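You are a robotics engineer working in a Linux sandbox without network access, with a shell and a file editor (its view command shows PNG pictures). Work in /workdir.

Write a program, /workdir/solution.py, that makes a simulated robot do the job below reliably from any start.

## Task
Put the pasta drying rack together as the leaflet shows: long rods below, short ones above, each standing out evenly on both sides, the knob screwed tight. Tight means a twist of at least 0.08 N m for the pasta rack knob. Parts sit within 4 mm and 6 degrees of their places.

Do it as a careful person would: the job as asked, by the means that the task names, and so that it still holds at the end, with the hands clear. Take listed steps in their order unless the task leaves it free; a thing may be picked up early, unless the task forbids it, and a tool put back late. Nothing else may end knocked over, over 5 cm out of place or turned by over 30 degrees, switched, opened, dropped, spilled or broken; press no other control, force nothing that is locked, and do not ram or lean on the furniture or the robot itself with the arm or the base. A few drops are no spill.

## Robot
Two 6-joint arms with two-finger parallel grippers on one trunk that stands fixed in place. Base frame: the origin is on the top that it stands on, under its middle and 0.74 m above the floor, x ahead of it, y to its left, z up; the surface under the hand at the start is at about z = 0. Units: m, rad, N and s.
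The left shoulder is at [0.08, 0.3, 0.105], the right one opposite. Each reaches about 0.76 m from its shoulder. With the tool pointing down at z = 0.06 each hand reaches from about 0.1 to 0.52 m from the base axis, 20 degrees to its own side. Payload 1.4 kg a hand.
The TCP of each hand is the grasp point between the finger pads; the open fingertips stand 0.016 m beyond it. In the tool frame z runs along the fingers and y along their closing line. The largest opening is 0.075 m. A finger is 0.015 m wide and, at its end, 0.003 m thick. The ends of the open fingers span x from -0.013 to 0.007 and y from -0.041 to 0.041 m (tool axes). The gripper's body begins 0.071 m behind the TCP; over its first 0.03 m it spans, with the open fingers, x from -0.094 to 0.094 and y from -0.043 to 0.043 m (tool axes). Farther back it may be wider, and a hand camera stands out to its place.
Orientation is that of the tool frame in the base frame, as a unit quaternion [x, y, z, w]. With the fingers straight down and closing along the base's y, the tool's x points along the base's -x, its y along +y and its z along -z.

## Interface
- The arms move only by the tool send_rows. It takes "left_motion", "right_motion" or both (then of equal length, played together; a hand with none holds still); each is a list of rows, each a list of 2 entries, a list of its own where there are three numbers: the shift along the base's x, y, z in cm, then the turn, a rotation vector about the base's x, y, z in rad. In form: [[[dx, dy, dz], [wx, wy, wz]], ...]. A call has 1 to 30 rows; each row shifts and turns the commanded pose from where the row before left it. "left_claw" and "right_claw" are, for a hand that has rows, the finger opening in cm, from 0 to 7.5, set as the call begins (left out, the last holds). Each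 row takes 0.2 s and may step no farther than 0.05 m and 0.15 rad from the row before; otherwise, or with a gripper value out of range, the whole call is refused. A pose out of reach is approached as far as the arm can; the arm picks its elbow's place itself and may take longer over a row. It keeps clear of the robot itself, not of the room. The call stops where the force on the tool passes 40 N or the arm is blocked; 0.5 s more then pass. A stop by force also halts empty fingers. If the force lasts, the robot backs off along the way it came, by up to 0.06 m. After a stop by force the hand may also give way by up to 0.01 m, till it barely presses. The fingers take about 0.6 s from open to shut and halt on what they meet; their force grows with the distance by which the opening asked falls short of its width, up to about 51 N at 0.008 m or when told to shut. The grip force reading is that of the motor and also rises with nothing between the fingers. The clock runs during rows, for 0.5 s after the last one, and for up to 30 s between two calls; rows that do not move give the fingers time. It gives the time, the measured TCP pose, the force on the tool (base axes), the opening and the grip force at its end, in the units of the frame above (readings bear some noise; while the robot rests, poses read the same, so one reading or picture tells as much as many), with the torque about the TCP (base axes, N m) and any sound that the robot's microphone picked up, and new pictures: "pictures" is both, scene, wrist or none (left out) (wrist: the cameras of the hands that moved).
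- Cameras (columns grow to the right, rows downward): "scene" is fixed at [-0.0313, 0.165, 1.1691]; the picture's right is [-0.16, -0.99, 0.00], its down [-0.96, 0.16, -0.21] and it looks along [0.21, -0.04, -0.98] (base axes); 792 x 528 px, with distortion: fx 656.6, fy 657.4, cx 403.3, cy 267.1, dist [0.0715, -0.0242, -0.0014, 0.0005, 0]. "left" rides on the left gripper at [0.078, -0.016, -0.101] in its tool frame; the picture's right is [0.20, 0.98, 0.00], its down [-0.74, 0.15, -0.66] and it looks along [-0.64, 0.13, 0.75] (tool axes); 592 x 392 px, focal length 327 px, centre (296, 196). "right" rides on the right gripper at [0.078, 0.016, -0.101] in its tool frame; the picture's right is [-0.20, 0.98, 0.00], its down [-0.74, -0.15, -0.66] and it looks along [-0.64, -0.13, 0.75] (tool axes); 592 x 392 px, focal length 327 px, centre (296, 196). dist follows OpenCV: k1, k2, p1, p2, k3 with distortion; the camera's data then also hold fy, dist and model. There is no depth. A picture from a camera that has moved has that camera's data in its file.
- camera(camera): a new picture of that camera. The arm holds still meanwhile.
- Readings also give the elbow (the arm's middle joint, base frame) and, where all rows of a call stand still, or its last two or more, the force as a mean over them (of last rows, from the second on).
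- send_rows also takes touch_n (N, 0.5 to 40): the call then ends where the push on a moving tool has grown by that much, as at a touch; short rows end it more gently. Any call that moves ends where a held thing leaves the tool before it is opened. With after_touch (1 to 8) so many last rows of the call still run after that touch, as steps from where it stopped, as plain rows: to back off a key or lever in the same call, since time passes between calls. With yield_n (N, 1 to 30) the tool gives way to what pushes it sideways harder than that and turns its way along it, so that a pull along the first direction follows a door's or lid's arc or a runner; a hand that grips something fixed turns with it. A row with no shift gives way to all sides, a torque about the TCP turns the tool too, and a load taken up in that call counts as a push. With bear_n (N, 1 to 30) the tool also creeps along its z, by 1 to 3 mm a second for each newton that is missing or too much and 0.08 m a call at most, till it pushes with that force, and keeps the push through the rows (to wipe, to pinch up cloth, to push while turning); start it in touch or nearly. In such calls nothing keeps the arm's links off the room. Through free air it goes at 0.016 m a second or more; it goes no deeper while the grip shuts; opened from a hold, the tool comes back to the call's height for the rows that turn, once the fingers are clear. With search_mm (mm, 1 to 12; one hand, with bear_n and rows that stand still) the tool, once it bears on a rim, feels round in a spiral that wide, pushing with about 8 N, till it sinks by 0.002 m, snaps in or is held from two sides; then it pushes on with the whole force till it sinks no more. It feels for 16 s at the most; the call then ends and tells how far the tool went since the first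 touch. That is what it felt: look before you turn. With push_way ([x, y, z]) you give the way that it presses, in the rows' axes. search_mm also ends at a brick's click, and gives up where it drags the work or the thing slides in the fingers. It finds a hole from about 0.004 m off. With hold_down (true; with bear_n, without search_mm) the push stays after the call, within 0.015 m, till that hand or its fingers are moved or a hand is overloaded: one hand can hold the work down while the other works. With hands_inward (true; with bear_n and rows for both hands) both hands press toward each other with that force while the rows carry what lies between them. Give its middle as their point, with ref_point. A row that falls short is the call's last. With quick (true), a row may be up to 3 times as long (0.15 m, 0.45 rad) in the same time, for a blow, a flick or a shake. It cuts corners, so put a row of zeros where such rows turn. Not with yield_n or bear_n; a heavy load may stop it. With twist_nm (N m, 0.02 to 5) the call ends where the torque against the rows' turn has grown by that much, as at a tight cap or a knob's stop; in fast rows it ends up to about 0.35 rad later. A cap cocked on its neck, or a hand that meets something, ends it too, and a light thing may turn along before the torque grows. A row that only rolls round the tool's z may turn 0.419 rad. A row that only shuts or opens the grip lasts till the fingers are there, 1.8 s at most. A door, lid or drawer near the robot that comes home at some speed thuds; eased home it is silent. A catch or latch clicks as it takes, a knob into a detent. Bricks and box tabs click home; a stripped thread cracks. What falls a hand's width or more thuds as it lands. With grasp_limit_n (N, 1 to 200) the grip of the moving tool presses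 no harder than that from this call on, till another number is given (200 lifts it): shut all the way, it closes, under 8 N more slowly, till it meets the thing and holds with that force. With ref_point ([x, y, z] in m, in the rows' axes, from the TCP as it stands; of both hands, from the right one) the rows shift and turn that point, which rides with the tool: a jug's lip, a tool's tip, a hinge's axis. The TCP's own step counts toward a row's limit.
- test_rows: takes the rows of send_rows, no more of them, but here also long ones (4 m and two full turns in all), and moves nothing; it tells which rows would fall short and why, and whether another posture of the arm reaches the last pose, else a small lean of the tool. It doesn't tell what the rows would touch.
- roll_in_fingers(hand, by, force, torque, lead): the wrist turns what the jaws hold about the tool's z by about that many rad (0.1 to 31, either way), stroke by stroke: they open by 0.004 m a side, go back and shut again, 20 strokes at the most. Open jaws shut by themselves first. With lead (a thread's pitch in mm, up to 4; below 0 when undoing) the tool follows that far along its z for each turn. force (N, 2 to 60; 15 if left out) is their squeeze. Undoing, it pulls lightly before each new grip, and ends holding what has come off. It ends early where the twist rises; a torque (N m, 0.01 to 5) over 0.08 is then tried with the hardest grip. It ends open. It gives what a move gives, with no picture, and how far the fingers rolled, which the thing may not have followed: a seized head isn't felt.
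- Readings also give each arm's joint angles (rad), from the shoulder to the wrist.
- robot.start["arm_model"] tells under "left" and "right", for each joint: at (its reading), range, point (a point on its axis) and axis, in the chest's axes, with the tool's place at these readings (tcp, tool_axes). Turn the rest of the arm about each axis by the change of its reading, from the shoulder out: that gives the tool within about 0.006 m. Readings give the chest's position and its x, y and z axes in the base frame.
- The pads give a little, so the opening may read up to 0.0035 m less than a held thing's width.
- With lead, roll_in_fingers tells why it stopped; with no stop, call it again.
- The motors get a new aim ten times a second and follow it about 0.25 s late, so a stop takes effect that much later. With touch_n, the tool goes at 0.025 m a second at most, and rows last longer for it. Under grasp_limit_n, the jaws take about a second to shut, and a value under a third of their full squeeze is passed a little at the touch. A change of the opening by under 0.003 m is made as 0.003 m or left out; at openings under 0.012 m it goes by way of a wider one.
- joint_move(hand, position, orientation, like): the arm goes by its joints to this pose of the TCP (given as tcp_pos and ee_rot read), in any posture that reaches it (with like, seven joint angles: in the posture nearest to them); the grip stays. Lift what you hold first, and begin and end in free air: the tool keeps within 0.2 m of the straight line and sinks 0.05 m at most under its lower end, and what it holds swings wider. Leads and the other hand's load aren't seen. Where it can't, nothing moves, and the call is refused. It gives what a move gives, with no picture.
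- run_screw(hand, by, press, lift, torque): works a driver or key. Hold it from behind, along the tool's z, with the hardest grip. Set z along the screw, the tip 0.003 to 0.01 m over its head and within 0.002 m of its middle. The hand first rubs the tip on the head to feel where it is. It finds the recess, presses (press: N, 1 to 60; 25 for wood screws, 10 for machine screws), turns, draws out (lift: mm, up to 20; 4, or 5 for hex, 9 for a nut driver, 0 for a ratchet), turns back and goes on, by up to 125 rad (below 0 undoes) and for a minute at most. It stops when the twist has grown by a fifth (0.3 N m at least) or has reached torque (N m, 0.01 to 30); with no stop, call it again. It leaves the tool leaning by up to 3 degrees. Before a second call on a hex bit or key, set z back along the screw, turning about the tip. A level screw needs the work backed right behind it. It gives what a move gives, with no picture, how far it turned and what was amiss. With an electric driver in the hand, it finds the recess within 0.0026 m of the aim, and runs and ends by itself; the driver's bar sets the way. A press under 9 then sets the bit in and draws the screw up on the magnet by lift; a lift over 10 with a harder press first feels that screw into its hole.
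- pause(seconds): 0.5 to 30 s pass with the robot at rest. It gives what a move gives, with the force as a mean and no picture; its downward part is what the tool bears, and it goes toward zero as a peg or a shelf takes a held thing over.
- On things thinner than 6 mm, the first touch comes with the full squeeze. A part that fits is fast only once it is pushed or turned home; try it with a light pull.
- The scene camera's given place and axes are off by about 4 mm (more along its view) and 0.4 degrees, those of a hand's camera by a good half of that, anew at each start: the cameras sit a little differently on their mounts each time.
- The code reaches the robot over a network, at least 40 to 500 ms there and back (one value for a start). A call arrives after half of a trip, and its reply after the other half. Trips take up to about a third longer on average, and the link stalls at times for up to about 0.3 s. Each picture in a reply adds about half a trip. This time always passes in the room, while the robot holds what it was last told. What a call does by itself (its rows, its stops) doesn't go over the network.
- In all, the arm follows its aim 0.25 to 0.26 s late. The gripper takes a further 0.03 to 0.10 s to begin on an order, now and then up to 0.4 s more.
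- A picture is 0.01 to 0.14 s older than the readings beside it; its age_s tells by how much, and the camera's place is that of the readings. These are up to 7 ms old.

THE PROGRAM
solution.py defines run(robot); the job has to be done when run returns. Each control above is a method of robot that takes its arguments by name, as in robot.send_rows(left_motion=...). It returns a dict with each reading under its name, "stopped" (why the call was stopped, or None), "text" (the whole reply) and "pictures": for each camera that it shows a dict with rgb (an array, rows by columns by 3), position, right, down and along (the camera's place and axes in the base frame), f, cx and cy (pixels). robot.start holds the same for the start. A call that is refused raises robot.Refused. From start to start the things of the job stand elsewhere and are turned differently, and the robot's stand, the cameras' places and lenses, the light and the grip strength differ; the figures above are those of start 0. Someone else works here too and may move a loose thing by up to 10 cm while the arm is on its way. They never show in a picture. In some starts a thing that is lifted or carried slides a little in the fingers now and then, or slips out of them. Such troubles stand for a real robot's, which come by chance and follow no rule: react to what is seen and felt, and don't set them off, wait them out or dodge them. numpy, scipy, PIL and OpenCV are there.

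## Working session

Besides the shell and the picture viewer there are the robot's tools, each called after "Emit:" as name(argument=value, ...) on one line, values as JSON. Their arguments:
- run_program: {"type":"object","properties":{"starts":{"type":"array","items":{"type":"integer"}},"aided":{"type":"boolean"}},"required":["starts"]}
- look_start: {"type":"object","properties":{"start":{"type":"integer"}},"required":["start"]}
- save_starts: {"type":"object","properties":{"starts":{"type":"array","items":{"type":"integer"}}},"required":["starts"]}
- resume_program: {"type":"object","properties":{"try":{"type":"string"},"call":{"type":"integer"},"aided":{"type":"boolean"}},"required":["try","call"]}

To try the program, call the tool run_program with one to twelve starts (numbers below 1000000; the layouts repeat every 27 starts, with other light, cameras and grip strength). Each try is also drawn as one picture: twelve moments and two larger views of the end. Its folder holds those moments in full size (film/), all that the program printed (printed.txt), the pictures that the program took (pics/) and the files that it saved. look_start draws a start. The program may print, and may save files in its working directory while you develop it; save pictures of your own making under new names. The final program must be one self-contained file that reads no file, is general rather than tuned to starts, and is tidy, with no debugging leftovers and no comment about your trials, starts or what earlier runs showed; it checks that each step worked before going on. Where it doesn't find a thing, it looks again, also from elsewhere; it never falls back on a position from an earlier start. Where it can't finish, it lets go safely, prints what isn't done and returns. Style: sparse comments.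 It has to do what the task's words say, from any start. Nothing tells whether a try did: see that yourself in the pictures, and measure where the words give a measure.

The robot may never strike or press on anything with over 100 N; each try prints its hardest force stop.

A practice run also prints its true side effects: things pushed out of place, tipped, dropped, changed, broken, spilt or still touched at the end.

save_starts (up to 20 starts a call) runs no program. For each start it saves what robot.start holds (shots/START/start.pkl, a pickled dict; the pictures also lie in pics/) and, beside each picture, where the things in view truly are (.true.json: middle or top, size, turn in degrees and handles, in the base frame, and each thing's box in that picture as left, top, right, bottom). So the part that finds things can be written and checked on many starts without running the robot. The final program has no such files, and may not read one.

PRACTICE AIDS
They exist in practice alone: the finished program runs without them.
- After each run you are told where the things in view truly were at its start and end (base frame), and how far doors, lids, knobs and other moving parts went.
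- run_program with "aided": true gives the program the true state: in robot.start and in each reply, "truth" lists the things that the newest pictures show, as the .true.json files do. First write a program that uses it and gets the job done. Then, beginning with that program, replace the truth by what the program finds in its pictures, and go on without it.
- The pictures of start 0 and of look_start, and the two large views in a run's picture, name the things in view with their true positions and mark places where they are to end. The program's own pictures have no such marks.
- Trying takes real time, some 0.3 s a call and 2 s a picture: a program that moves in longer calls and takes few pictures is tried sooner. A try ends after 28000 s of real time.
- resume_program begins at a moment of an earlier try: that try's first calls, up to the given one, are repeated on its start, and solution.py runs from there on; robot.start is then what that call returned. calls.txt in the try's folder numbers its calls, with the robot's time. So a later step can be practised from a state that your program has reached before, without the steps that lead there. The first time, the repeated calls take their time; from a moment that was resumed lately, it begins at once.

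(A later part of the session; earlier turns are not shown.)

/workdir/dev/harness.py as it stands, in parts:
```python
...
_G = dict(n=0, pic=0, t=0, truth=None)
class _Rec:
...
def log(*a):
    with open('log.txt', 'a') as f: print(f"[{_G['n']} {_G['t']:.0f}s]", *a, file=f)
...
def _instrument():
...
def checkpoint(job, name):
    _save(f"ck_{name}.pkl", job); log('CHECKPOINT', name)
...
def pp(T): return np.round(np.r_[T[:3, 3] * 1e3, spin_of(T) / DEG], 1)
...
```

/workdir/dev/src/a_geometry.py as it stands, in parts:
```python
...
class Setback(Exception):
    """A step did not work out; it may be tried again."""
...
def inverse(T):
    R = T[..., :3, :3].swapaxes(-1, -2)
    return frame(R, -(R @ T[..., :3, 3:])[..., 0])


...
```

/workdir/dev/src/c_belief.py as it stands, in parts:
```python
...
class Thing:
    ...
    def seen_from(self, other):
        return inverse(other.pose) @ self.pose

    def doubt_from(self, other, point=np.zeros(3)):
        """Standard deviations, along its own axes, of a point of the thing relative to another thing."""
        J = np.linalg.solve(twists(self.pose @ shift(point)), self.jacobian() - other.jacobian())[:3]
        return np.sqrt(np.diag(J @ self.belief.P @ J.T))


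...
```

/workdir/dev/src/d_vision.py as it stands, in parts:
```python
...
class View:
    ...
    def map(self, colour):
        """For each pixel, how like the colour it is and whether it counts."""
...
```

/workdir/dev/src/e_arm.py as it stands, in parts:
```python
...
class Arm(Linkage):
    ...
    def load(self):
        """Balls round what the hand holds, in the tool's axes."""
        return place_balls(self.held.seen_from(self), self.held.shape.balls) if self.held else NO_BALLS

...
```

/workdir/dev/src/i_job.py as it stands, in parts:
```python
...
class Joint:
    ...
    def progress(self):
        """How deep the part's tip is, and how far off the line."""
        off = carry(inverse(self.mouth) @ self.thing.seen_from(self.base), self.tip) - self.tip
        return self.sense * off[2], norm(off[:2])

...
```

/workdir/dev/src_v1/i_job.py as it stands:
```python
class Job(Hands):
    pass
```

```bash
cd /workdir && cat dev/src/i_job.py; echo ------; cat dev/harness.py; echo -----; cat dev/dry.py; echo ----; cat dev/mk.sh dev/sub.py dev/lib.py dev/show.py; ls dev
```

```text
# ---------------------------------------------------------------- the job

class Joint:
    """A held part that goes along its z (sense +1 or -1) into its place on a base; depth 0 is where they first meet."""

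    def __init__(self, arm, base, mouth, sense, tip):
        self.arm, self.thing, self.base, self.mouth, self.sense, self.tip = arm, arm.held, base, mouth, sense, tip * EZ

    @property
    def onward(self):
        return self.sense * (self.base.pose @ self.mouth)[:3, 2]

    def hand(self, depth, change=np.eye(4)):
        return self.arm.holding(self.base.pose @ self.mouth @ slide(Z, self.sense * depth) @ change)

    def progress(self):
        """How deep the part's tip is, and how far off the line."""
        off = carry(inverse(self.mouth) @ self.thing.seen_from(self.base), self.tip) - self.tip
        return self.sense * off[2], norm(off[:2])

    def settle(self, depth, within):
        self.arm.settle(self.hand(depth), within, self.onward, carry(self.thing.seen_from(self.arm), self.tip))


class Job(Hands):
    def __init__(self, robot):
        super().__init__(robot)
        self.at_hand = None

    def glance(self, joint, view):
        """Fits the held part and the rack to the view; tells whether both sides of the joint showed."""
        seen = self.track(view, joint.thing, *self.rack)
        return joint.thing in seen and joint.base in seen

    def present(self, joint, stroke, slant, within):
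        """Lines the held part up just short of its place, as seen from unlike sides."""
        arm, thing, sights, good = joint.arm, joint.thing, [], 0
        self.reserve(arm, joint.hand(np.linspace(-0.025, stroke, 6)))
        self.move(arm, arm.posture(joint.hand(-0.025)))
        thing.loosen(spread(0.5, 1))
        self.glance(joint, self.picture(arm))
        for _ in range(6):
            mouth = carry(joint.base.pose @ joint.mouth, joint.tip)
            points = np.vstack([mouth - np.outer([0.004, 0.008, 0.015, 0.025, 0.04, 0.07], joint.onward),
                                mouth + lattice([-0.015, 0.015], [-0.015, 0.015], [-0.02, 0.02])[::2], mouth + on_axis(-0.04, 0.04)])
            if self.glance(joint, self.look_round(points, -joint.onward, slant, sights)):
                good += 1
                joint.settle(-0.007, 0.002)
                if good > 1 and thing.doubt_from(joint.base, joint.tip)[:2].max() < within + 0.0004:
                    self.glance(joint, self.picture(self.other(arm)))
                    self.glance(joint, self.picture(arm))
                    return joint.settle(-0.004, within)
            elif len(sights) > good + 2:
                break
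        raise Setback(f'the {thing.name} cannot be seen at its place')

    def enter(self, joint, stroke, slant):
        """Lowers the held part until it has found its way in, feeling round where it catches."""
        arm, round_trip = joint.arm, np.linspace(0, 4 * np.pi, 40)
        for _ in range(3):
            self.present(joint, stroke, slant, 0.0005)
            arm.glide(joint.hand(0.007), 0.08)
            for radius in (0.0015, 0.003, None):
                if joint.progress()[0] > 0.003:
                    joint.thing.loosen(spread(1, 1))
                    self.glance(joint, self.picture(self.other(arm)))
                    depth, off = joint.progress()
                    if depth > 0.003 and off < 0.003:
                        return
                if radius:
                    wiggle = shift(radius * np.c_[np.cos(round_trip), np.sin(round_trip), 0 * round_trip])
                    arm.follow(joint.hand(0.009, wiggle @ turn(Z, 10 * radius * np.sin(2.5 * round_trip))), 0.06)
                    arm.glide(joint.hand(0.009), 0.06)
            arm.glide(joint.hand(-0.025), 0.3)
        raise Setback(f'the {joint.thing.name} does not go in')

    def leave(self, joint, place, doubt):
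        """Lets go of a part that is in its joint, and takes it to be near its place on the base."""
        self.rack.append(joint.thing)
        joint.arm.held = None
        self.foot.loosen(spread([1.5, 1.5, 0], [0, 0, 1.5]))
        joint.thing.put(joint.base.pose @ place, doubt, joint.base)
        self.release(joint.arm)

    def measure(self, thing, points, axis, slant):
        """Looks at a part of the rack until its place along its own axis is sure; one that does not show is loose."""
        sights, good = [], 0
        thing.loosen(spread([0, 0, 3], 0))
        while len(sights) < good + 3:
            good += thing in self.track_rack(self.look_round(carry(thing.pose, points), axis, slant, sights, (0.16, 0.5)))
            if good > 3 or good > 1 and thing.doubt_from(thing.parent)[2] < 0.0007:
                return
        self.rack.remove(thing)
        thing.attach(None, spread(0, 0))
        raise Setback(f'the {thing.name} is not in its place')

    def fit_post(self):
        post, foot, seat = self.post, self.foot, slide(Z, FOOT_HEIGHT)
        self.at_hand = post
        if post not in self.rack:
            arm, way = self.fetch(post, foot, seat @ slide(Z, np.array([[0.045, 0.02, 0]])))
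            joint = Joint(arm, foot, way[-1] @ slide(Z, TENON_LENGTH), -1, -TENON_LENGTH)
            self.enter(joint, TENON_LENGTH, 0.5)
            try:
                arm.glide(joint.hand(TENON_LENGTH), 0.15, press=4)
                arm.glide(joint.hand(TENON_LENGTH), press=22)
            finally:
                self.leave(joint, way[-1], spread([0.3, 0.3, 0], 0.6))
        self.measure(post, lathe([(0.05, 0), (0.01, 0.06), (0.01, 0.15)], 6), EZ, 0.4)
        height = post.seen_from(foot)[2, 3] - FOOT_HEIGHT
        if height > 0.002:
            self.correct(post, -height, press=26)

    def correct(self, thing, by, press=0):
        """Slides a part of the rack along its axis; it then has to be measured again."""
        plan = self.plan_guide(thing, thing.pose @ slide(Z, np.linspace(0, by, 20)))
        if plan.score:
            self.guide(thing, plan, press)
        raise Setback(f'the {thing.name} was {abs(by) / MM:.0f} mm off its place')

    def fit_rod(self, level):
        post, hole = self.post, HOLES[level]
        if len(self.rack) < level + 3:
            self.thread_rod(level)
        rod = self.at_hand = self.rack[level + 2]
        ends = on_axis(*np.array([-1.1, -1, -0.9, 0, 0.9, 1, 1.1]) * rod.shape.half)
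        self.measure(rod, ends, rod.pose[:3, 2], 0)
        off = carry(post.seen_from(rod), hole[:3, 3])[2]
        if abs(off) > 0.0022:
            self.correct(rod, off)

    def thread_rod(self, level):
        post, shape = self.post, self.rods[level].shape
        stroke = shape.half + POST_FLAT
        ways = HOLES[level] @ turn(X, np.array([[0], [np.pi]])) @ slide(Z, np.linspace(-stroke - 0.025, 0, 5))
        self.locate(self.foot)
        loose = [rod for rod in self.rods if rod.shape is shape and rod not in self.rack]
        for rod in loose:
            self.locate(rod)
        rod = self.at_hand = max(loose, key=lambda rod: self.plan_carry(rod, rod.pose, post.pose @ ways).score + 20 * rod.pose[2, 3])
        arm, way = self.fetch(rod, post, ways)
        joint = Joint(arm, post, way[-1] @ slide(Z, -stroke), 1, shape.half)
        for _ in range(3):
            self.present(joint, stroke, 0.3, 0.0008)
            arm.glide(joint.hand(0.016), 0.08)
            if self.has_entered(joint):
                break
            arm.glide(joint.hand(-0.025), 0.2)
            self.jolt(post)
        else:
            raise Setback(f'the {rod.name} does not go in')
        try:
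            arm.glide(joint.hand(0.045), 0.1)
            arm.glide(joint.hand(stroke), 0.2)
            short = stroke - joint.progress()[0]
            if abs(short) > 0.001:
                arm.glide(joint.hand(stroke + np.clip(short, -0.005, 0.005)), 0.1)
        finally:
            self.leave(joint, joint.mouth @ slide(Z, joint.progress()[0]), spread([0.4, 0.4, 0], 1))

    def has_entered(self, joint):
        """Whether the rod's tip is inside the post, rather than pushing it away."""
        before = self.belief.state
        self.foot.loosen(spread([5, 5, 1], 1.5))
        joint.thing.loosen(spread([1, 1, 3], 1))
        seen = [self.glance(joint, self.picture(arm)) for arm in (self.other(joint.arm), joint.arm)]
        depth, off = joint.progress()
        self.belief.state = before
        return any(seen) and depth > 0.008 and off < 0.003

    def fit_knob(self):
        knob = self.at_hand = self.knob
        if knob not in self.rack:
            self.start_knob()
        self.measure(knob, lathe([(0.016, z) for z in (-0.06, -0.02, 0, 0.03)], 4), EZ, 0.2)
        plans = [self.plan_guide(knob, knob.pose @ turn(Z, np.linspace(half, -half, 31) * DEG)) for half in (60, 52, 45, 38, 30, 20)]
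        plan = next((plan for plan in plans if plan.score > 0.2), plans[-1])
        if not plan.score:
            raise Setback('no hand can turn the knob')
        self.tighten(plan)

    def start_knob(self):
        """Sets the knob on the stud and turns it until the thread has taken it."""
        top = POST_LENGTH + STUD_LENGTH
        way = slide(Z, top - np.array([-0.025, THREAD_DEPTH, THREAD_DEPTH, THREAD_DEPTH])) @ turn(Z, np.array([0, 0, -30, -60]) * DEG)
        arm, way = self.fetch(self.knob, self.post, way[None])
        joint = Joint(arm, self.post, way[0] @ slide(Z, -0.025), -1, 0)
        self.enter(joint, THREAD_DEPTH, 0.1)
        try:
            hands = joint.hand(THREAD_DEPTH + 0.001, turn(Z, np.arange(0, -120, -3) * DEG))
            hands = hands[:max(20, np.cumprod(self.ease(arm, hands, self.obstacles(), touch=self.rack) > 0).sum())]
            self.reserve(arm, hands[::4])
            arm.follow(hands, 0.4, press=2)
        finally:
            self.leave(joint, slide(Z, top - THREAD_DEPTH), spread([0.3, 0.3, 0], 1))

    def tighten(self, plan):
        """Turns the knob stroke by stroke. It is tight once it drags the rack round, pressed on the table as that is."""
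        knob, arm = self.knob, plan.arm
        stroke = inverse(plan.way[len(plan.way) // 2]) @ plan.way @ plan.hold
        self.reserve(arm, plan.way[::3] @ plan.hold)
        self.park(self.other(arm), place_balls(self.foot.pose, np.array([[0, 0, z, LONG / 2] for z in (0.08, 0.16, 0.22)])))
        self.take(knob, plan)
        heading, dragged = turn(Z, bearing(knob.pose[:3, 0])), 0

        def hands():
            return shift(knob.pose[:3, 3]) @ heading @ stroke

        for count in range(int(9 * 2 * np.pi / gap(stroke[0], stroke[-1])[1])):
            before = self.foot.pose
            arm.follow(hands()[0 if count else len(stroke) // 2:], 0.9, press=3)
            arm.set_jaws(0.05)
            self.foot.loosen(spread([1, 1, 0], [0, 0, 1]))
            knob.loosen(spread([0, 0, 0.3], 0))
            if self.post not in self.track_rack(self.picture(arm)):
                raise Setback('the rack is not where it was seen')
            turned = gap(before, self.foot.pose)[1]
            dragged = dragged + turned if turned > 5 * DEG else 0
            if dragged > 15 * DEG and knob.seen_from(self.post)[2, 3] < POST_LENGTH + 0.002:
                return self.release(arm)
            arm.follow(hands()[::-1], 1.2)
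            arm.learn(hands()[0])
            arm.set_jaws(0)
        raise Setback('the knob does not get tight')

    def recover(self):
        """Frees the hands after a setback, and doubts what they were working on."""
        self.unsure |= {self.foot, self.at_hand} - {None, *self.rack[1:]}
        for arm in self.arms:
            thing, arm.held = arm.held, None
            if thing:
                arm.set_jaws(0)
                arm.held = thing
            if arm.lost_hold():
                fallen = shift(carry(thing.pose, thing.shape.middle) * [1, 1, 0]) @ turn(Z, bearing(thing.pose[:3, 2]))
                thing.put(fallen @ thing.shape.restings[0], spread(10, 3))
                arm.held, arm.busy, arm.claim = None, False, NO_BALLS
            elif thing:
                self.lay_aside(arm)
            elif arm.busy:
                self.release(arm)

    def lay_aside(self, arm):
        thing, obstacles = arm.held, self.obstacles()
        self.jolt(thing)
        self.track(self.picture(arm), thing)
        spots = np.concatenate(self.free_spots(thing, 200)[:, None] @ thing.shape.symmetries)
        ease = np.minimum(*(self.ease(arm, arm.holding(slide(Z, height) @ spots), obstacles, touch=()) for height in (LIFT, 0.008)))
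        self.lay_down(arm, spots[ease.argmax()])

    def attempt(self, step, *arguments, tries=8):
        for left in range(tries - 1, -1, -1):
            try:
                if left < tries - 1:
                    self.recover()
                return step(*arguments)
            except Setback as setback:
                if not left:
                    raise
                print(f'{setback}; trying again')


def run(robot):
    job = Job(robot)
    steps = [('finding the parts', job.survey), ('the post', job.fit_post)]
    steps += [(f'rod {level + 1}', job.fit_rod, level) for level in range(len(HOLES))] + [('the knob', job.fit_knob)]
    for i, (_, *step) in enumerate(steps):
        try:
            job.attempt(*step)
        except Setback as setback:
            print(f"Not done ({setback}): {', '.join(name for name, *_ in steps[i:])}.")
            return
------


# ================================================================ DEV HARNESS
import pickle as _pk, time as _time, os as _os, traceback as _tb
np.set_printoptions(precision=4, suppress=True, linewidth=200)
class _Pick(_pk.Pickler):
    def persistent_id(s, o):
        if isinstance(o, _Rec): return 'ROBOT'
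        if isinstance(o, type) and globals().get(o.__name__) is o and o.__module__ == Thing.__module__: return o.__name__
class _Unpick(_pk.Unpickler):
    def persistent_load(s, n): return _G.get('robot') if n == 'ROBOT' else globals()[n]
def _save(name, o):
    with open(name, 'wb') as f: _Pick(f, 2).dump(o)
def _load(name): return _Unpick(open(name, 'rb')).load()
_G = dict(n=0, pic=0, t=0, truth=None)
class _Rec:
    def __init__(s, r): s.r = r; s.start = r.start; s.Refused = r.Refused; _G['robot'] = s; _G['truth'] = r.start.get('truth')
    def __getattr__(s, name):
        def f(**k):
            o = getattr(s.r, name)(**k); _G['n'] += 1; _G['t'] = o.get('time_s', _G['t']); _G['last'] = o
            if o.get('truth'): _G['truth'] = o['truth']
            odd = {a: b for a, b in o.items() if b is not None and a not in ('text', 'truth', 'pictures', 'time_s') and not a.startswith(('left_', 'right_', 'chest')) and 'joints allow' not in a}
            if odd and name != 'camera': log('  !!', odd)
            return o
        return f
def log(*a):
    with open('log.txt', 'a') as f: print(f"[{_G['n']} {_G['t']:.0f}s]", *a, file=f)
def overlay(view, matches, sc=2):
    im = cv2.resize(np.clip(view.rgb, 0, 255).astype(np.uint8)[:, :, ::-1], None, fx=sc, fy=sc, interpolation=cv2.INTER_CUBIC)
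    for m in matches:
        uv = view.project(carry(m.thing.pose, m.points))[0]; r = m.misfit()[0]
        for u, ok in zip(uv, m.found & (abs(r) < 1.2)):
            cv2.circle(im, tuple(int(c) for c in np.round(((u.clip(-999, 9999) + 0.5) * sc - 0.5) * 8)), 8 if sc > 1 else 4, (0, 255, 0) if ok else (255, 0, 255), -1, cv2.LINE_AA, 3)
    return im
def _instrument():
    global fit
    _fit, _picture = fit, Cell.picture
    def picture(self, arm=None):
        v = _picture(self, arm); _G['pic'] += 1; v.id = _G['pic']; v.fits = 0
        _os.makedirs('dbg', exist_ok=True); _save(f'dbg/{v.id:03d}.pkl', (self, v.camera, _G['last']))
        cv2.imwrite(f'dbg/{v.id:03d}.jpg', overlay(v, [], 1)); return v
    def fit2(view, things, others, rough):
        before = [inverse(view.camera.pose) @ t.pose for t in things]
        ms, s = _fit(view, things, others, rough); view.fits += 1
        log(f'   fit {view.id}.{view.fits} {view.camera.name} surprise {s:.0f}', ' | '.join(f"{m.thing.name} n{len(m.kind)} {m.share(OUTLINE):.2f}/{m.share(HOLE_RIM):.2f} d{gap(b, inverse(view.pose) @ m.thing.pose)[0] * 1e3:.1f}" for m, b in zip(ms, before)))
        cv2.imwrite(f'dbg/{view.id:03d}.jpg' if view.fits == 1 else f'dbg/{view.id:03d}_{view.fits}.jpg', overlay(view, ms)); return ms, s
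    fit, Cell.picture = fit2, picture
def checkpoint(job, name):
    _save(f"ck_{name}.pkl", job); log('CHECKPOINT', name)
def truth(name):
    return [(t['centre'], t['yaw'], t['tilt']) for t in _G['truth'] or [] if t['name'].endswith(name)]
def restore(robot, path):
    _instrument(); _Rec(robot); b = _load('/workdir/runs/' + path + '.pkl'); b = b[0] if isinstance(b, tuple) else b; b.__class__ = Job
    for a in b.arms: a.note(robot.start)
    return b
def pp(T): return np.round(np.r_[T[:3, 3] * 1e3, spin_of(T) / DEG], 1)
def trace_settle():
    _send = Arm.send
    def send(s, aims, *a, **k):
        before = s.read.copy(); r = _send(s, aims, *a, **k)
        log('      send', s.name[0], len(aims), 'lead', np.round((joints_for(s.side, aims[-2]) - before) * 1e3, 1), 'rest', np.round((joints_for(s.side, aims[-1]) - before) * 1e3, 1), 'went', np.round((s.read - before) * 1e3, 1)); return r
    Arm.send = send
-----
exec(open('/workdir/dev/lib.py').read())
Arm.FRICTION=Arm.LOAD_FRICTION=Arm.DROOP=np.zeros(6); Arm.STIFFNESS=np.ones(6)*1e9
EV=[]
def send(s,aims,opening=None):
    s.take_reading(joints_for(s.side,aims[-1])); s.aim=aims[-1]; _G['t']+=0.2*len(aims)+0.8
    if opening is not None:
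        s.opening=opening
        if opening==0:
            t=min([t for t in s.cell.things if isinstance(t.shape,Shape)],key=lambda t:t.shape.distance(carry(inverse(t.pose)@s.pose,0.006*EZ))); s.opening=t.shape.width
Arm.send=send; Arm.learn=lambda *a:None
class V:
    def __init__(s,c): s.camera=c; s.pose=c.pose
def picture(s,arm=None): _G['pic']+=1; return V(arm.camera if arm else s.scene_camera)
Cell.picture=picture
Cell.track=lambda s,v,*t:{x:1 for x in t}
Bench.track_rack=lambda s,v:{x:1 for x in s.rack}
Bench.study=lambda s,t:True
Thing.doubt_from=lambda *a:np.zeros(3)
def tighten(s,plan):
    EV.append(f'orbit{gap(plan.way[0],plan.way[-1])[1]/DEG:.0f}{plan.arm.name[0]}'); s.park(s.other(plan.arm)); s.take(s.knob,plan); s.release(plan.arm)
Job.tighten=tighten
_lift,_guide,_lay=Hands.lift,Hands.guide,Hands.lay_down
def lift(s,t,p): EV.append(f'{t.name[0]}{p.arm.name[0].upper()}{p.score*100:.0f}'); _lift(s,t,p)
def guide(s,t,p,press=0): g=gap(p.way[0],p.way[-1]); EV.append(f'<{t.name[0]} {g[0]*100:.0f}cm {g[1]/DEG:.0f}>'); _guide(s,t,p,press)
def lay(s,a,T): EV.append('LAY'); _lay(s,a,T)
Hands.lift,Hands.guide,Hands.lay_down=lift,guide,lay
for n in map(int,sys.argv[1:]):
    b=layout(n); EV.clear(); t0=time.time(); _G['t']=_G['pic']=0
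    b.post.displace(turn(Z,int(os.environ.get('ROLL',0))*np.pi/4))
    def att(f,*a):
        for k in range(3):
            try:
                if k: b.recover()
                return f(*a)
            except Setback as e:
                EV.append(f'!!{e} @{_tb.extract_tb(e.__traceback__)[-3].name}/{_tb.extract_tb(e.__traceback__)[-2].name}!!')
        raise Setback
    try:
        att(b.fit_post)
        for i in range(7): att(b.fit_rod,i)
        att(b.fit_knob)
    except Setback: EV.append('FAILED')
    print(n,' '.join(EV),f"| sim {_G['t']:.0f} pics {_G['pic']} cpu {time.time()-t0:.0f}",flush=True)
----
#!/bin/bash
cd /workdir; cat dev/src/*.py dev/harness.py $1 > solution.py; python -m pyflakes solution.py 2>/dev/null | grep -v "_time\|_tb\|redefinition" ; python -c "import solution"
def sub(f,a,b):
    import glob
    f=f if '/' in f else glob.glob(f'/workdir/dev/src/{f}_*.py')[0]
    s=open(f).read(); assert s.count(a)==1,(f,s.count(a),a); open(f,'w').write(s.replace(a,b))
import glob,pickle,sys,os,json,time
os.environ['OPENBLAS_NUM_THREADS']='1'
for f in sorted(glob.glob('/workdir/dev/src/*.py'))+['/workdir/dev/harness.py']: exec(compile(open(f).read(),f,'exec'))
log=print
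def grid(ims,cols,out='/workdir/dev/v.png'):
    ims=list(ims)
    while len(ims)%cols: ims.append(np.zeros_like(ims[0]))
    cv2.imwrite(out,np.vstack([np.hstack(ims[i:i+cols]) for i in range(0,len(ims),cols)]))
def moment(run,i):
    job,cam,o=_load(f'{run}/dbg/{i:03d}.pkl'); arm=cam.parent
    return job,View(o['pictures'][cam.name],cam,job.arms),o
class Fake:
    def __init__(s,n): s.start=pickle.load(open(f'/workdir/shots/{n}/start.pkl','rb'))
def old_view(b,run,i):
    """replays picture i of an old run into bench b"""
    job,cam,o=_load(f'{run}/dbg/{i:03d}.pkl')
    for a,c in zip(b.arms,job.arms): a.take_reading(c.read); a.trail=c.trail; a.terms=a.error_terms(a.read,a.trail); a.opening=c.opening
    arm={a.name:a for a in b.arms}.get(cam.name)
    return View(o['pictures'][cam.name],arm.camera if arm else b.scene_camera,b.arms),o
def truths(s):
    th={}
    for f in glob.glob(f'/workdir/shots/{s}/pics/*.true.json'):
        for t in json.load(open(f))['things']: th[(t['name'],tuple(t['centre']))]=t
    if s==3: th[1]=dict(name='leaflet',centre=[0.651,0.392,0],yaw=-94)
    if s==26: th[1]=dict(name='leaflet',centre=[0.66,0.40,0],yaw=-90)
    return list(th.values())
def layout(s,cls=None):
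    """a job with everything at its true place"""
    b=(cls or Job)(Fake(s)); th=truths(s); g=lambda n:[t for t in th if t['name'].endswith(n)]
    P=lambda t,d=0:shift(np.array(t['centre'])*[1,1,0])@turn(Z,(t['yaw']+d)*DEG); z=spread(1,0.3)
    b.foot.put(P(g('foot')[0]),z); b.knob.put(P(g('knob')[0]),z); b.post.put(P(g('post')[0],41)@b.post.shape.restings[0],z)
    b.leaflet.put(P(g('leaflet')[0],90)@slide(X,-0.0965),z)
    for rest,rods,n in zip(b.rests,(b.rods[:4],b.rods[4:]),('long drying rod','short drying rod')):
        rest.put(P(sorted(g(n),key=lambda t:t['centre'][0])[1]),z)
        for rod,T in zip(rods,rest.pose@rest.shape.seats): rod.put(T,z,rest)
    b.widen_bounds()
    for a in b.arms: a.take_reading(PARKS[0].copy())
    return b
def zoom(v,p,half=40,sc=7,things=(),pts=()):
    c=v.project(np.array(p))[0]; M=np.array([[sc,0,sc*(half-c[0])],[0,sc,sc*(half-c[1])]])
    im=cv2.warpAffine(v.rgb.clip(0,255).astype(np.uint8)[:,:,::-1],M,(2*half*sc,)*2,flags=cv2.INTER_CUBIC)
    U=[contour(v,t,[t])[1] for t in things]+([v.project(np.array(pts))[0]] if len(pts) else [])
    for uv in U:
        for u in uv: cv2.circle(im,tuple(int(x) for x in (M@np.r_[u,1]).clip(-1e4,1e4)),1,(0,255,0),-1)
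    return im
def assemble(b,n=7):
    z=spread(1,0.3); b.post.put(b.foot.pose@slide(Z,FOOT_HEIGHT),z,b.foot)
    for rod,H in list(zip(b.rods,HOLES))[:n]: rod.put(b.post.pose@H,z,b.post)
import sys,cv2,numpy as np
# show.py run cols scale ids...
run,cols,sc=sys.argv[1],int(sys.argv[2]),float(sys.argv[3]); ims=[]
for i in sys.argv[4:]:
    r=run
    if ':' in i: r,i=i.split(':'); r=run+r
    a=i.split('.'); im=cv2.imread(f'runs/{r}/dbg/{int(a[0]):03d}'+('_'+a[1] if len(a)>1 and a[1]!='1' else '')+'.jpg')
    im=cv2.resize(im,(int(592*sc),int(392*sc)),interpolation=cv2.INTER_AREA); cv2.putText(im,r[4:]+' '+i,(4,16),0,0.5,(0,255,255),1); ims.append(im)
while len(ims)%cols: ims.append(np.zeros_like(ims[0]))
cv2.imwrite('dev/v.png',np.vstack([np.hstack(ims[i:i+cols]) for i in range(0,len(ims),cols)]))
base0.py
dry.py
errfit.py
errfit2.py
footfeat.py
harness.py
lib.py
m0.png
m1.png
m2.png
m3.png
m4.png
meas.pkl
mk.sh
mont.py
ov.py
show.py
src
src_v0
src_v1
sub.py
survey.py
t1.py
t10.py
t11.py
t12.py
t13.py
t14.py
t15.py
t16.py
t17.py
t18.py
t19.py
t2.py
t20.py
t21.py
t22.py
t23.py
t3.py
t4.py
t5.py
t6.py
t7.py
t8.py
t9.py
v.png
viewlog.py
x1.py
x2.py
x3.py
x4.py
x5.py
x6.py
x7.py
x8.py
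x9.py
```

```bash
cd /workdir && cat dev/x9.py | head -40; ls runs | tail -3; head -c 1500 runs/025_start18/log.txt; python - <<'E'
import json,glob
f=glob.glob('/workdir/shots/0/pics/*scene*.true.json')[0]
for t in json.load(open(f))['things']: print(t)
E
```

```text
def run(robot):
    b=Job(_Rec(robot)); a=b.arms[0]; D=[]
    a.drive(np.linspace(a.joints,PARK+[0,0.5,0,-0.5,0,0],20))
    q=joints_for(1,a.aim)
    def rec(tag,o):
        side=1;n='left'
        Tc=camera_pose(o['pictures'][n])@inverse(camera_mount(side)); Tr=frame(Rotation.from_quat(o[n+'_ee_rot']).as_matrix(),o[n+'_tcp_pos'])
        qq=(o[n+'_joint angles']-np.pi/2*np.eye(7)[5])[[0,1,3,4,5,6]]*[-side,1,1,1,-side,-side]
        f=lambda x:' '.join(f'{v:5.1f}' for v in x*1e3)
        log(tag,f(qq-q),'|',f(joints_for(1,Tr)-q),'|',f(joints_for(1,Tc)-q))
    for i in range(8): rec('roll',a.send([chain(1,q+np.eye(6)[5]*0.04*(i%2))[6]]*3,pictures='wrist'))
    for i in range(14): rec(f'j1 {i*2+8}',a.send([chain(1,q+np.eye(6)[1]*(0.008+0.002*i))[6]]*3,pictures='wrist'))
    for i in range(10): rec(f'j0 {i*4+6}',a.send([chain(1,q+np.eye(6)[1]*0.024+np.eye(6)[0]*(0.006+0.004*i))[6]]*3,pictures='wrist'))
024_start2
024_start6
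025_start18
[2 5s] roll  -0.0   5.2  -3.8   5.1  -2.2   2.0 |  -0.3   5.7  -5.2   5.3  -3.8   1.5 |  -0.1   4.9  -5.6   6.1  -3.9   2.2
[3 6s] roll   2.0   5.2  -3.8   5.1  -0.2  37.0 |   1.6   5.1  -3.6   4.4   0.6  38.6 |   0.8   4.8  -6.1   7.1  -1.2  37.6
[4 8s] roll   2.0   5.2  -0.8   0.1  -0.2   9.0 |   0.7   5.6  -1.3   1.6  -0.7   7.6 |   0.0   3.9  -0.3   1.3  -1.6   8.9
[5 10s] roll  -0.0   5.2  -0.8   0.1  -0.2  35.0 |   1.5   4.3   0.8  -0.1   1.6  35.9 |  -1.1   4.6  -1.6   2.0  -2.5  34.5
[6 11s] roll  -0.0   5.2   1.2   0.1  -2.2   5.0 |  -1.9   4.8  -0.6   1.7  -3.4   4.0 |  -1.7   5.1  -2.1   2.0  -3.2   4.5
[7 13s] roll   2.0   5.2   1.2   0.1  -0.2  40.0 |   2.5   3.3   2.1  -2.1   2.2  41.0 |   1.2   3.7  -0.6   1.6  -1.5  39.9
[8 14s] roll  -2.0   5.2   1.2   0.1  -0.2   2.0 |  -0.3   5.3  -1.5   2.1   1.4   3.5 |  -1.8   3.5  -0.1   1.7  -2.4   2.7
[9 16s] roll  -0.0   5.2   1.2   1.1  -0.2  37.0 |  -0.5   5.3  -1.8   2.4  -0.9  37.2 |  -1.0   3.2   0.3   1.7  -1.7  37.3
[10 18s] j1 8   2.0   5.2   1.2   1.1  -0.2   7.0 |  -0.0   4.8   1.0   0.1  -1.2   7.1 |   0.7   4.6  -1.4   2.6  -0.4   8.2
[11 19s] j1 10   2.0   5.2   1.2   1.1  -0.2   7.0 |  -0.0   4.8   1.0   0.1  -1.2   7.1 |   0.7   4.5  -0.9   2.3  -0.4   8.2
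[12 21s] j1 12  -0.0   5.2   1.2   1.1  -0.2   3.0 |  -1.1   6.2  -0.5   2.1  -1.0   3.7 |  -0.5   4.1   0.3   2.4  -1.3   4.5
[13 22s] j1 14  -0.0   6.2   1.2   1.1  -0.2   3.0 |  -0.8   6.2  -0.5   2.1  -0.8   4.0 |  -0.5   4.1   0.3   2.4  -1.4   {'name': 'pasta rack foot', 'centre': [0.266, -0.081, 0.015], 'size': [0.17, 0.17, 0.03], 'yaw': 178.0, 'tilt': 0, 'foot_top_z': [0.0, 0.03], 'box': [458, 174, 554, 268]}
{'name': 'pasta rack post', 'centre': [0.439, -0.238, 0.017], 'size': [0.034, 0.034, 0.27], 'yaw': -136.0, 'tilt': 90, 'foot_top_z': [0.0, 0.034], 'box': [497, 105, 644, 132]}
{'name': 'long drying rod', 'centre': [0.166, 0.211, 0.018], 'size': [0.3, 0.012, 0.012], 'yaw': -97.0, 'tilt': 0, 'foot_top_z': [0.012, 0.024], 'box': [307, 294, 440, 305]}
{'name': 'long drying rod', 'centre': [0.211, 0.205, 0.018], 'size': [0.3, 0.012, 0.012], 'yaw': -97.0, 'tilt': 0, 'foot_top_z': [0.012, 0.024], 'box': [301, 269, 438, 279]}
{'name': 'long drying rod', 'centre': [0.257, 0.199, 0.018], 'size': [0.3, 0.012, 0.012], 'yaw': -97.0, 'tilt': 0, 'foot_top_z': [0.012, 0.024], 'box': [308, 244, 437, 254]}
{'name': 'long drying rod', 'centre': [0.302, 0.193, 0.018], 'size': [0.3, 0.012, 0.012], 'yaw': -97.0, 'tilt': 0, 'foot_top_z': [0.012, 0.024], 'box': [304, 219, 436, 229]}
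{'name': 'short drying rod', 'centre': [0.24, -0.297, 0.018], 'size': [0.22, 0.012, 0.012], 'yaw': -112.0, 'tilt': 0, 'foot_top_z': [0.012, 0.024], 'box': [565, 199, 679, 229]}
{'name': 'short drying rod', 'centre': [0.283, -0.314, 0.018], 'size': [0.22, 0.012, 0.012], 'yaw': -112.0, 'tilt': 0, 'foot_top_z': [0.012, 0.024], 'box': [570, 175, 684, 206]}
{'name': 'short drying rod', 'centre': [0.326, -0.332, 0.018], 'size': [0.22, 0.012, 0.012], 'yaw': -112.0, 'tilt': 0, 'foot_top_z': [0.012, 0.024], 'box': [574, 152, 682, 182]}
{'name': 'pasta rack knob', 'centre': [0.439, -0.463, 0.016], 'size': [0.032, 0.032, 0.031], 'yaw': 177.0, 'tilt': 0, 'foot_top_z': [0.0, 0.031], 'box': [679, 91, 695, 111]}
{'name': 'short rod rest', 'centre': [0.283, -0.314, 0.009], 'size': [0.148, 0.128, 0.018], 'yaw': -112.0, 'tilt': 0, 'foot_top_z': [0.0, 0.018], 'box': [581, 151, 676, 235]}
{'name': 'pasta rack leaflet', 'centre': [0.62, 0.282, 0.133], 'size': [0.42, 0.193, 0.265], 'yaw': -105.0, 'tilt': 0, 'foot_top_z': [0.0, 0.265], 'box': [135, -4, 398, 133]}
{'name': 'long rod rest', 'centre': [0.234, 0.202, 0.009], 'size': [0.196, 0.174, 0.018], 'yaw': -97.0, 'tilt': 0, 'foot_top_z': [0.0, 0.018], 'box': [301, 214, 411, 310]}
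```

```bash
cd /workdir && (python dev/dry.py $(seq 0 2 26) > /tmp/dryA.txt 2>&1 &) ; python dev/dry.py $(seq 1 2 25) > /tmp/dryB.txt 2>&1; sleep 20; cat /tmp/dryA.txt /tmp/dryB.txt
```

```text
0 pR90 lL58 lL89 lL81 lL61 sR50 <p 0cm 25> sR59 <p 0cm 25> sR78 kR16 orbit104l | sim 627 pics 116 cpu 25
2 pR31 lR32 lL65 lL87 lL82 sR79 sR81 sR27 kR16 orbit104l | sim 585 pics 108 cpu 25
4 pR83 lL66 <p 0cm 25> lL65 lL84 lL82 sR57 sR81 <p 0cm 25> sR59 kR16 orbit104r | sim 644 pics 116 cpu 26
6 <f 3cm 25> pR90 lL32 lL31 lL84 lL85 sR74 sR83 sR40 kR16 orbit104r | sim 641 pics 112 cpu 24
8 <f 3cm 25> pR56 <p 0cm 50> lL84 lL49 lL41 <p 0cm 25> lL84 sR70 sR83 sR40 kR71 LAY kR16 orbit90r | sim 709 pics 124 cpu 33
10 pR90 lL67 <p 0cm 75> lL80 <p 0cm 25> lL71 <p 0cm 50> lL66 sR79 sL34 sR47 kR15 LAY !!the left arm cannot get out of the way @move/make_room!! LAY <p 0cm 25> !!no free way for the left arm @guide/take!! <p 0cm 25> !!no free way for the left arm @guide/take!! FAILED | sim 681 pics 116 cpu 68
12 pR34 <p 0cm 50> lL74 <p 0cm 50> lL58 lL88 lL47 sR74 !!no place to look from @present/look_round!! LAY sR77 !!the left arm cannot get out of the way @reserve/make_room!! LAY sR77 !!the left arm cannot get out of the way @reserve/make_room!! FAILED | sim 513 pics 85 cpu 71
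14 <f 4cm 25> <f 0cm 25> <f 3cm 0> pR73 <p 0cm 25> lL81 lL36 <p 0cm 75> lL84 lL43 sR79 sL47 sR61 kL11 orbit90l | sim 776 pics 128 cpu 34
16 pR34 <p 3cm 50> lL80 lL34 lL26 lL71 sR31 sR51 sR83 kR16 orbit104r | sim 638 pics 112 cpu 26
18 pR84 lL66 <p 0cm 25> lL61 lL84 lL84 sR79 sL76 sR76 kR54 LAY kL16 orbit104l | sim 637 pics 116 cpu 32
1 !!no hand can bring the post to its place @att/fit_post!! !!no hand can bring the post to its place @att/fit_post!! !!no hand can bring the post to its place @att/fit_post!! FAILED | sim 16 pics 4 cpu 10
3 pR85 lL86 lL36 lL65 lL78 sR74 sR49 sR58 <p 6cm 50> kL23 orbit104l | sim 639 pics 112 cpu 27
5 pR34 lL84 <p 0cm 50> lL84 lR32 lL39 sR39 <p 0cm 50> sR75 sR83 kR16 orbit104l | sim 655 pics 116 cpu 28
7 pR90 lL79 lR38 lL61 lL68 sR35 sR76 sR83 kR16 orbit104r | sim 555 pics 108 cpu 22
9 pR82 lL74 <p 0cm 50> lL69 <p 0cm 50> lL77 <p 0cm 50> lL61 sR73 sR78 sR85 kR16 orbit104r | sim 690 pics 120 cpu 32
11 pR64 lL76 lL84 lL36 <p 0cm 25> lL65 sR63 sR76 sR83 <p 4cm 0> kL16 orbit104r | sim 657 pics 116 cpu 28
13 pR38 lL70 lL84 lL79 <p 0cm 50> lL71 sR79 sR59 sR42 kR16 orbit104r | sim 615 pics 112 cpu 24
15 pR90 lL82 lL63 lL42 lL84 sL77 sR83 sR63 kR16 orbit90r | sim 581 pics 108 cpu 30
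17 <f 0cm 50> pR84 lR61 lL33 <p 0cm 75> lL61 lL41 sR50 <p 0cm 25> sR67 !!the left arm cannot get out of the way @move/make_room!! LAY sR67 !!the left arm cannot get out of the way @reserve/make_room!! LAY sR30 LAY sL43 !!no free way for the left arm @lift/take!! FAILED | sim 612 pics 101 cpu 67
19 !!no hand can bring the post to its place @att/fit_post!! !!no hand can bring the post to its place @att/fit_post!! !!no hand can bring the post to its place @att/fit_post!! FAILED | sim 19 pics 4 cpu 11
21 <f 0cm 25> pR37 lL67 <p 0cm 25> lL65 lL87 lL73 sR79 sR33 <p 8cm 0> sL48 kR80 LAY kL16 orbit104l | sim 743 pics 124 cpu 41
23 !!no hand can bring the post to its place @att/fit_post!! !!no hand can bring the post to its place @att/fit_post!! !!no hand can bring the post to its place @att/fit_post!! FAILED | sim 16 pics 4 cpu 9
25 pR87 lL82 lL48 <p 0cm 25> lL56 lL84 sR63 sR76 sR83 kR16 orbit104r | sim 623 pics 112 cpu 25
```

```bash
cd /workdir && cat > dev/x10.py <<'E'
def brief():
    return ' '.join(f"{t['name'].split()[-1] if 'rod' not in t['name'] else t['name'][0]+'rod'}({t['centre'][0]*1e3:.0f},{t['centre'][1]*1e3:.0f},{t['centre'][2]*1e3:.0f} y{t['yaw']:.0f} t{t['tilt']:.0f})" for t in _G['truth'] or [] if 'rest' not in t['name'] and 'leaf' not in t['name'] and ('rod' not in t['name'] or abs(t['centre'][2] - 0.018) > 0.0015))
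def _wrap(cls, name, pre=None, post=None):
    f = getattr(cls, name)
    def g(s, *a, **k):
        if pre: log(name, pre(s, *a, **k))
        r = f(s, *a, **k)
        if post: log(name, 'done', post(s, r, *a, **k))
        return r
    setattr(cls, name, g)
def _trace():
    P = lambda p: f'{p.arm.name} {p.score:.2f} hold {pp(p.hold)}'
    _wrap(Hands, 'lift', lambda s, t, p: f'{t.name} {P(p)}', lambda s, r, t, p: f'{pp(inverse(t.seen_from(p.arm)))} w {p.arm.opening*1e3:.1f}')
    _wrap(Hands, 'guide', lambda s, t, p, press=0: f'{t.name} {P(p)} by {pp(inverse(p.way[0]) @ p.way[-1])}')
    _wrap(Hands, 'lay_down', lambda s, a, T: f'{a.name} {pp(T)}')
    _wrap(Hands, 'release', lambda s, a, onto=None: a.name)
    _wrap(Cell, 'park', lambda s, a, *_: a.name)
    _wrap(Bench, 'search', lambda s, t, **k: t.name)
    _wrap(Bench, 'study', lambda s, t: t.name, lambda s, r, t: f'{r} {pp(t.pose)}')
    pr = lambda j: f'progress {np.round(np.array(j.progress()) * 1e3, 1)} doubt {np.round(j.thing.doubt_from(j.base, j.tip) * 1e3, 2)}'
    _wrap(Job, 'glance', None, lambda s, r, j, v: f'{r} {pr(j)}')
    _wrap(Joint, 'settle', None, lambda j, r, *a: pr(j))
    _wrap(Job, 'present', lambda s, j, *a: j.thing.name)
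    _wrap(Job, 'has_entered', lambda s, j: pr(j), lambda s, r, j: r)
    _wrap(Job, 'leave', lambda s, j, *a: pr(j))
    _wrap(Job, 'recover', lambda s: '')
    _wrap(Job, 'measure', lambda s, t, *a: t.name, lambda s, r, t, *a: f'{pp(t.seen_from(t.parent))} foot {pp(s.foot.pose)}\n      TRUTH {brief()}')
    _init = Setback.__init__
    def init(s, *a): _init(s, *a); log('SETBACK', *a, '@', '/'.join(f.name for f in _tb.extract_stack()[-7:-1] if f.name != 'g'), '\n      TRUTH', brief())
    Setback.__init__ = init
    _attempt = Job.attempt
    def attempt(s, step, *a, **k):
        t0 = _time.process_time(); r = _attempt(s, step, *a, **{**k, 'tries': TRIES}); log(f'cpu {_time.process_time() - t0:.0f}'); checkpoint(s, step.__name__ + ''.join(map(str, a))); return r
    Job.attempt = attempt
_run = run
TRIES = 3
def run(robot):
    _instrument(); _trace()
    try: _run(_Rec(robot))
    except Exception: log(_tb.format_exc()); print(_tb.format_exc()[-600:])
E
dev/mk.sh dev/x10.py; cat /tmp/dryA.txt | tail -4
```

```text
12 pR34 <p 0cm 50> lL74 <p 0cm 50> lL58 lL88 lL47 sR74 !!no place to look from @present/look_round!! LAY sR77 !!the left arm cannot get out of the way @reserve/make_room!! LAY sR77 !!the left arm cannot get out of the way @reserve/make_room!! FAILED | sim 513 pics 85 cpu 71
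14 <f 4cm 25> <f 0cm 25> <f 3cm 0> pR73 <p 0cm 25> lL81 lL36 <p 0cm 75> lL84 lL43 sR79 sL47 sR61 kL11 orbit90l | sim 776 pics 128 cpu 34
16 pR34 <p 3cm 50> lL80 lL34 lL26 lL71 sR31 sR51 sR83 kR16 orbit104r | sim 638 pics 112 cpu 26
18 pR84 lL66 <p 0cm 25> lL61 lL84 lL84 sR79 sL76 sR76 kR54 LAY kL16 orbit104l | sim 637 pics 116 cpu 32
```

Emit:
run_program(starts=[7,0,2,13], aided=true)

```text
start 7: the program ran to its end; ended at 177 s after 63 calls; force stops 0; side effects: none; picture: runs/026_start7/film.png
truly, at the start (base frame, m): pasta rack foot middle [0.198, 0.002, 0.015], turned 59.0 degrees; pasta rack post middle [0.517, -0.246, 0.017], turned -150.0 degrees; long drying rod middle [0.204, 0.309, 0.018], turned -100.0 degrees; long drying rod middle [0.249, 0.301, 0.018], turned -100.0 degrees; long drying rod middle [0.294, 0.293, 0.018], turned -100.0 degrees; long drying rod middle [0.34, 0.285, 0.018], turned -100.0 degrees; short drying rod middle [0.25, -0.248, 0.018], turned -99.0 degrees; short drying rod middle [0.295, -0.255, 0.018], turned -99.0 degrees; short drying rod middle [0.341, -0.262, 0.018], turned -99.0 degrees; pasta rack knob middle [0.293, -0.435, 0.016], turned 43.0 degrees; short rod rest middle [0.295, -0.255, 0.009], turned -99.0 degrees; long rod rest middle [0.272, 0.297, 0.009], turned -100.0 degrees; pasta rack leaflet middle [0.587, 0.222, 0.133], turned -108.0 degrees
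truly, at the end (base frame, m): pasta rack foot middle [0.198, 0.002, 0.015], turned 59.0 degrees; pasta rack post middle [0.517, -0.246, 0.017], turned -150.0 degrees; long drying rod middle [0.204, 0.309, 0.018], turned -100.0 degrees; long drying rod middle [0.249, 0.301, 0.018], turned -100.0 degrees; long drying rod middle [0.294, 0.293, 0.018], turned -100.0 degrees; long drying rod middle [0.34, 0.285, 0.018], turned -100.0 degrees; short drying rod middle [0.25, -0.248, 0.018], turned -99.0 degrees; short drying rod middle [0.295, -0.255, 0.018], turned -99.0 degrees; short drying rod middle [0.341, -0.262, 0.018], turned -99.0 degrees; pasta rack knob middle [0.293, -0.435, 0.016], turned 43.0 degrees; short rod rest middle [0.295, -0.255, 0.009], turned -99.0 degrees; long rod rest middle [0.272, 0.297, 0.009], turned -100.0 degrees; pasta rack leaflet middle [0.587, 0.222, 0.133], turned -108.0 degrees
the left arm cannot go that way; trying again
the foot is not where it was seen; trying again
Not done (the left arm stopped: out of reach): the post, rod 1, rod 2, rod 3, rod 4, rod 5, rod 6, rod 7, the knob.

start 0: the program ran to its end; ended at 704 s after 294 calls; force stops 0; side effects: none; picture: runs/026_start0/film.png
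truly, at the start (base frame, m): pasta rack foot middle [0.266, -0.081, 0.015], turned 178.0 degrees; pasta rack post middle [0.439, -0.238, 0.017], turned -136.0 degrees; long drying rod middle [0.166, 0.211, 0.018], turned -97.0 degrees; long drying rod middle [0.211, 0.205, 0.018], turned -97.0 degrees; long drying rod middle [0.257, 0.199, 0.018], turned -97.0 degrees; long drying rod middle [0.302, 0.193, 0.018], turned -97.0 degrees; short drying rod middle [0.24, -0.297, 0.018], turned -112.0 degrees; short drying rod middle [0.283, -0.314, 0.018], turned -112.0 degrees; short drying rod middle [0.326, -0.332, 0.018], turned -112.0 degrees; pasta rack knob middle [0.439, -0.463, 0.016], turned 177.0 degrees; short rod rest middle [0.283, -0.314, 0.009], turned -112.0 degrees; pasta rack leaflet middle [0.62, 0.282, 0.133], turned -105.0 degrees; long rod rest middle [0.234, 0.202, 0.009], turned -97.0 degrees
truly, at the end (base frame, m): pasta rack foot middle [0.265, -0.081, 0.015], turned 177.0 degrees; pasta rack post middle [0.265, -0.081, 0.144], turned -2.0 degrees; long drying rod middle [0.264, -0.082, 0.112], turned 42.0 degrees; long drying rod middle [0.263, -0.079, 0.166], turned -47.0 degrees; long drying rod middle [0.265, -0.081, 0.139], turned -92.0 degrees; long drying rod middle [0.263, -0.081, 0.085], turned -2.0 degrees; short drying rod middle [0.239, -0.297, 0.018], turned -112.0 degrees; short drying rod middle [0.267, -0.081, 0.193], turned 178.0 degrees; short drying rod middle [0.325, -0.331, 0.018], turned -112.0 degrees; pasta rack knob middle [0.439, -0.463, 0.016], turned 177.0 degrees; long rod rest middle [0.233, 0.202, 0.009], turned -97.0 degrees; short rod rest middle [0.282, -0.314, 0.009], turned -112.0 degrees; pasta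 rack leaflet middle [0.62, 0.282, 0.133], turned -105.0 degrees
the right arm cannot go that way; trying again
the left arm cannot go that way; trying again
the right arm cannot go that way; trying again
the right arm cannot go that way; trying again
Not done (the right arm cannot go that way): rod 6, rod 7, the knob.

start 2: the program ran to its end; ended at 476 s after 165 calls; force stops 0; side effects: none; picture: runs/026_start2/film.png
truly, at the start (base frame, m): pasta rack foot middle [0.256, 0.055, 0.015], turned -67.0 degrees; pasta rack post middle [0.479, -0.242, 0.017], turned -105.0 degrees; long drying rod middle [0.251, 0.33, 0.018], turned -74.0 degrees; long drying rod middle [0.295, 0.343, 0.018], turned -74.0 degrees; long drying rod middle [0.339, 0.356, 0.018], turned -74.0 degrees; long drying rod middle [0.383, 0.369, 0.018], turned -74.0 degrees; short drying rod middle [0.173, -0.24, 0.018], turned -73.0 degrees; short drying rod middle [0.217, -0.226, 0.018], turned -73.0 degrees; short drying rod middle [0.261, -0.212, 0.018], turned -73.0 degrees; pasta rack knob middle [0.196, -0.45, 0.016], turned -162.0 degrees; long rod rest middle [0.317, 0.349, 0.009], turned -74.0 degrees; short rod rest middle [0.217, -0.226, 0.009], turned -73.0 degrees; pasta rack leaflet middle [0.664, 0.257, 0.133], turned -96.0 degrees
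truly, at the end (base frame, m): pasta rack foot middle [0.256, 0.055, 0.015], turned -67.0 degrees; pasta rack post middle [0.256, 0.055, 0.144], turned 113.0 degrees; long drying rod middle [0.251, 0.33, 0.018], turned -74.0 degrees; long drying rod middle [0.295, 0.343, 0.018], turned -74.0 degrees; long drying rod middle [0.339, 0.356, 0.018], turned -74.0 degrees; long drying rod middle [0.262, 0.039, 0.085], turned -67.0 degrees; short drying rod middle [0.173, -0.24, 0.018], turned -73.0 degrees; short drying rod middle [0.217, -0.226, 0.018], turned -73.0 degrees; short drying rod middle [0.261, -0.212, 0.018], turned -73.0 degrees; pasta rack knob middle [0.196, -0.45, 0.016], turned -162.0 degrees; short rod rest middle [0.217, -0.226, 0.009], turned -73.0 degrees; long rod rest middle [0.317, 0.349, 0.009], turned -74.0 degrees; pasta rack leaflet middle [0.664, 0.257, 0.133], turned -96.0 degrees
the right arm cannot go that way; trying again
the right arm cannot go that way; trying again
Not done (the right arm cannot go that way): rod 1, rod 2, rod 3, rod 4, rod 5, rod 6, rod 7, the knob.

start 13: the program ran to its end; ended at 491 s after 208 calls; force stops 0; side effects: none; picture: runs/026_start13/film.png
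truly, at the start (base frame, m): pasta rack foot middle [0.263, -0.021, 0.015], turned 178.0 degrees; pasta rack post middle [0.442, -0.306, 0.017], turned -119.0 degrees; long drying rod middle [0.281, 0.291, 0.018], turned -80.0 degrees; long drying rod middle [0.326, 0.299, 0.018], turned -80.0 degrees; long drying rod middle [0.371, 0.307, 0.018], turned -80.0 degrees; long drying rod middle [0.416, 0.315, 0.018], turned -80.0 degrees; short drying rod middle [0.213, -0.241, 0.018], turned -100.0 degrees; short drying rod middle [0.259, -0.249, 0.018], turned -100.0 degrees; short drying rod middle [0.304, -0.257, 0.018], turned -100.0 degrees; pasta rack knob middle [0.46, -0.133, 0.016], turned 100.0 degrees; long rod rest middle [0.348, 0.303, 0.009], turned -80.0 degrees; short rod rest middle [0.259, -0.249, 0.009], turned -100.0 degrees; pasta rack leaflet middle [0.597, 0.386, 0.133], turned -99.0 degrees
truly, at the end (base frame, m): pasta rack foot middle [0.263, -0.021, 0.015], turned 178.0 degrees; pasta rack post middle [0.263, -0.021, 0.144], turned -2.0 degrees; long drying rod middle [0.264, -0.021, 0.112], turned 43.0 degrees; long drying rod middle [0.325, 0.299, 0.018], turned -79.0 degrees; long drying rod middle [0.263, -0.019, 0.139], turned -92.0 degrees; long drying rod middle [0.264, -0.021, 0.085], turned 178.0 degrees; short drying rod middle [0.213, -0.241, 0.018], turned -100.0 degrees; short drying rod middle [0.259, -0.249, 0.018], turned -100.0 degrees; short drying rod middle [0.304, -0.257, 0.018], turned -100.0 degrees; pasta rack knob middle [0.46, -0.133, 0.016], turned 100.0 degrees; short rod rest middle [0.259, -0.249, 0.009], turned -100.0 degrees; long rod rest middle [0.348, 0.303, 0.009], turned -79.0 degrees
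the left arm cannot go that way; trying again
the left arm cannot go that way; trying again
Not done (the left arm cannot go that way): rod 4, rod 5, rod 6, rod 7, the knob.
```

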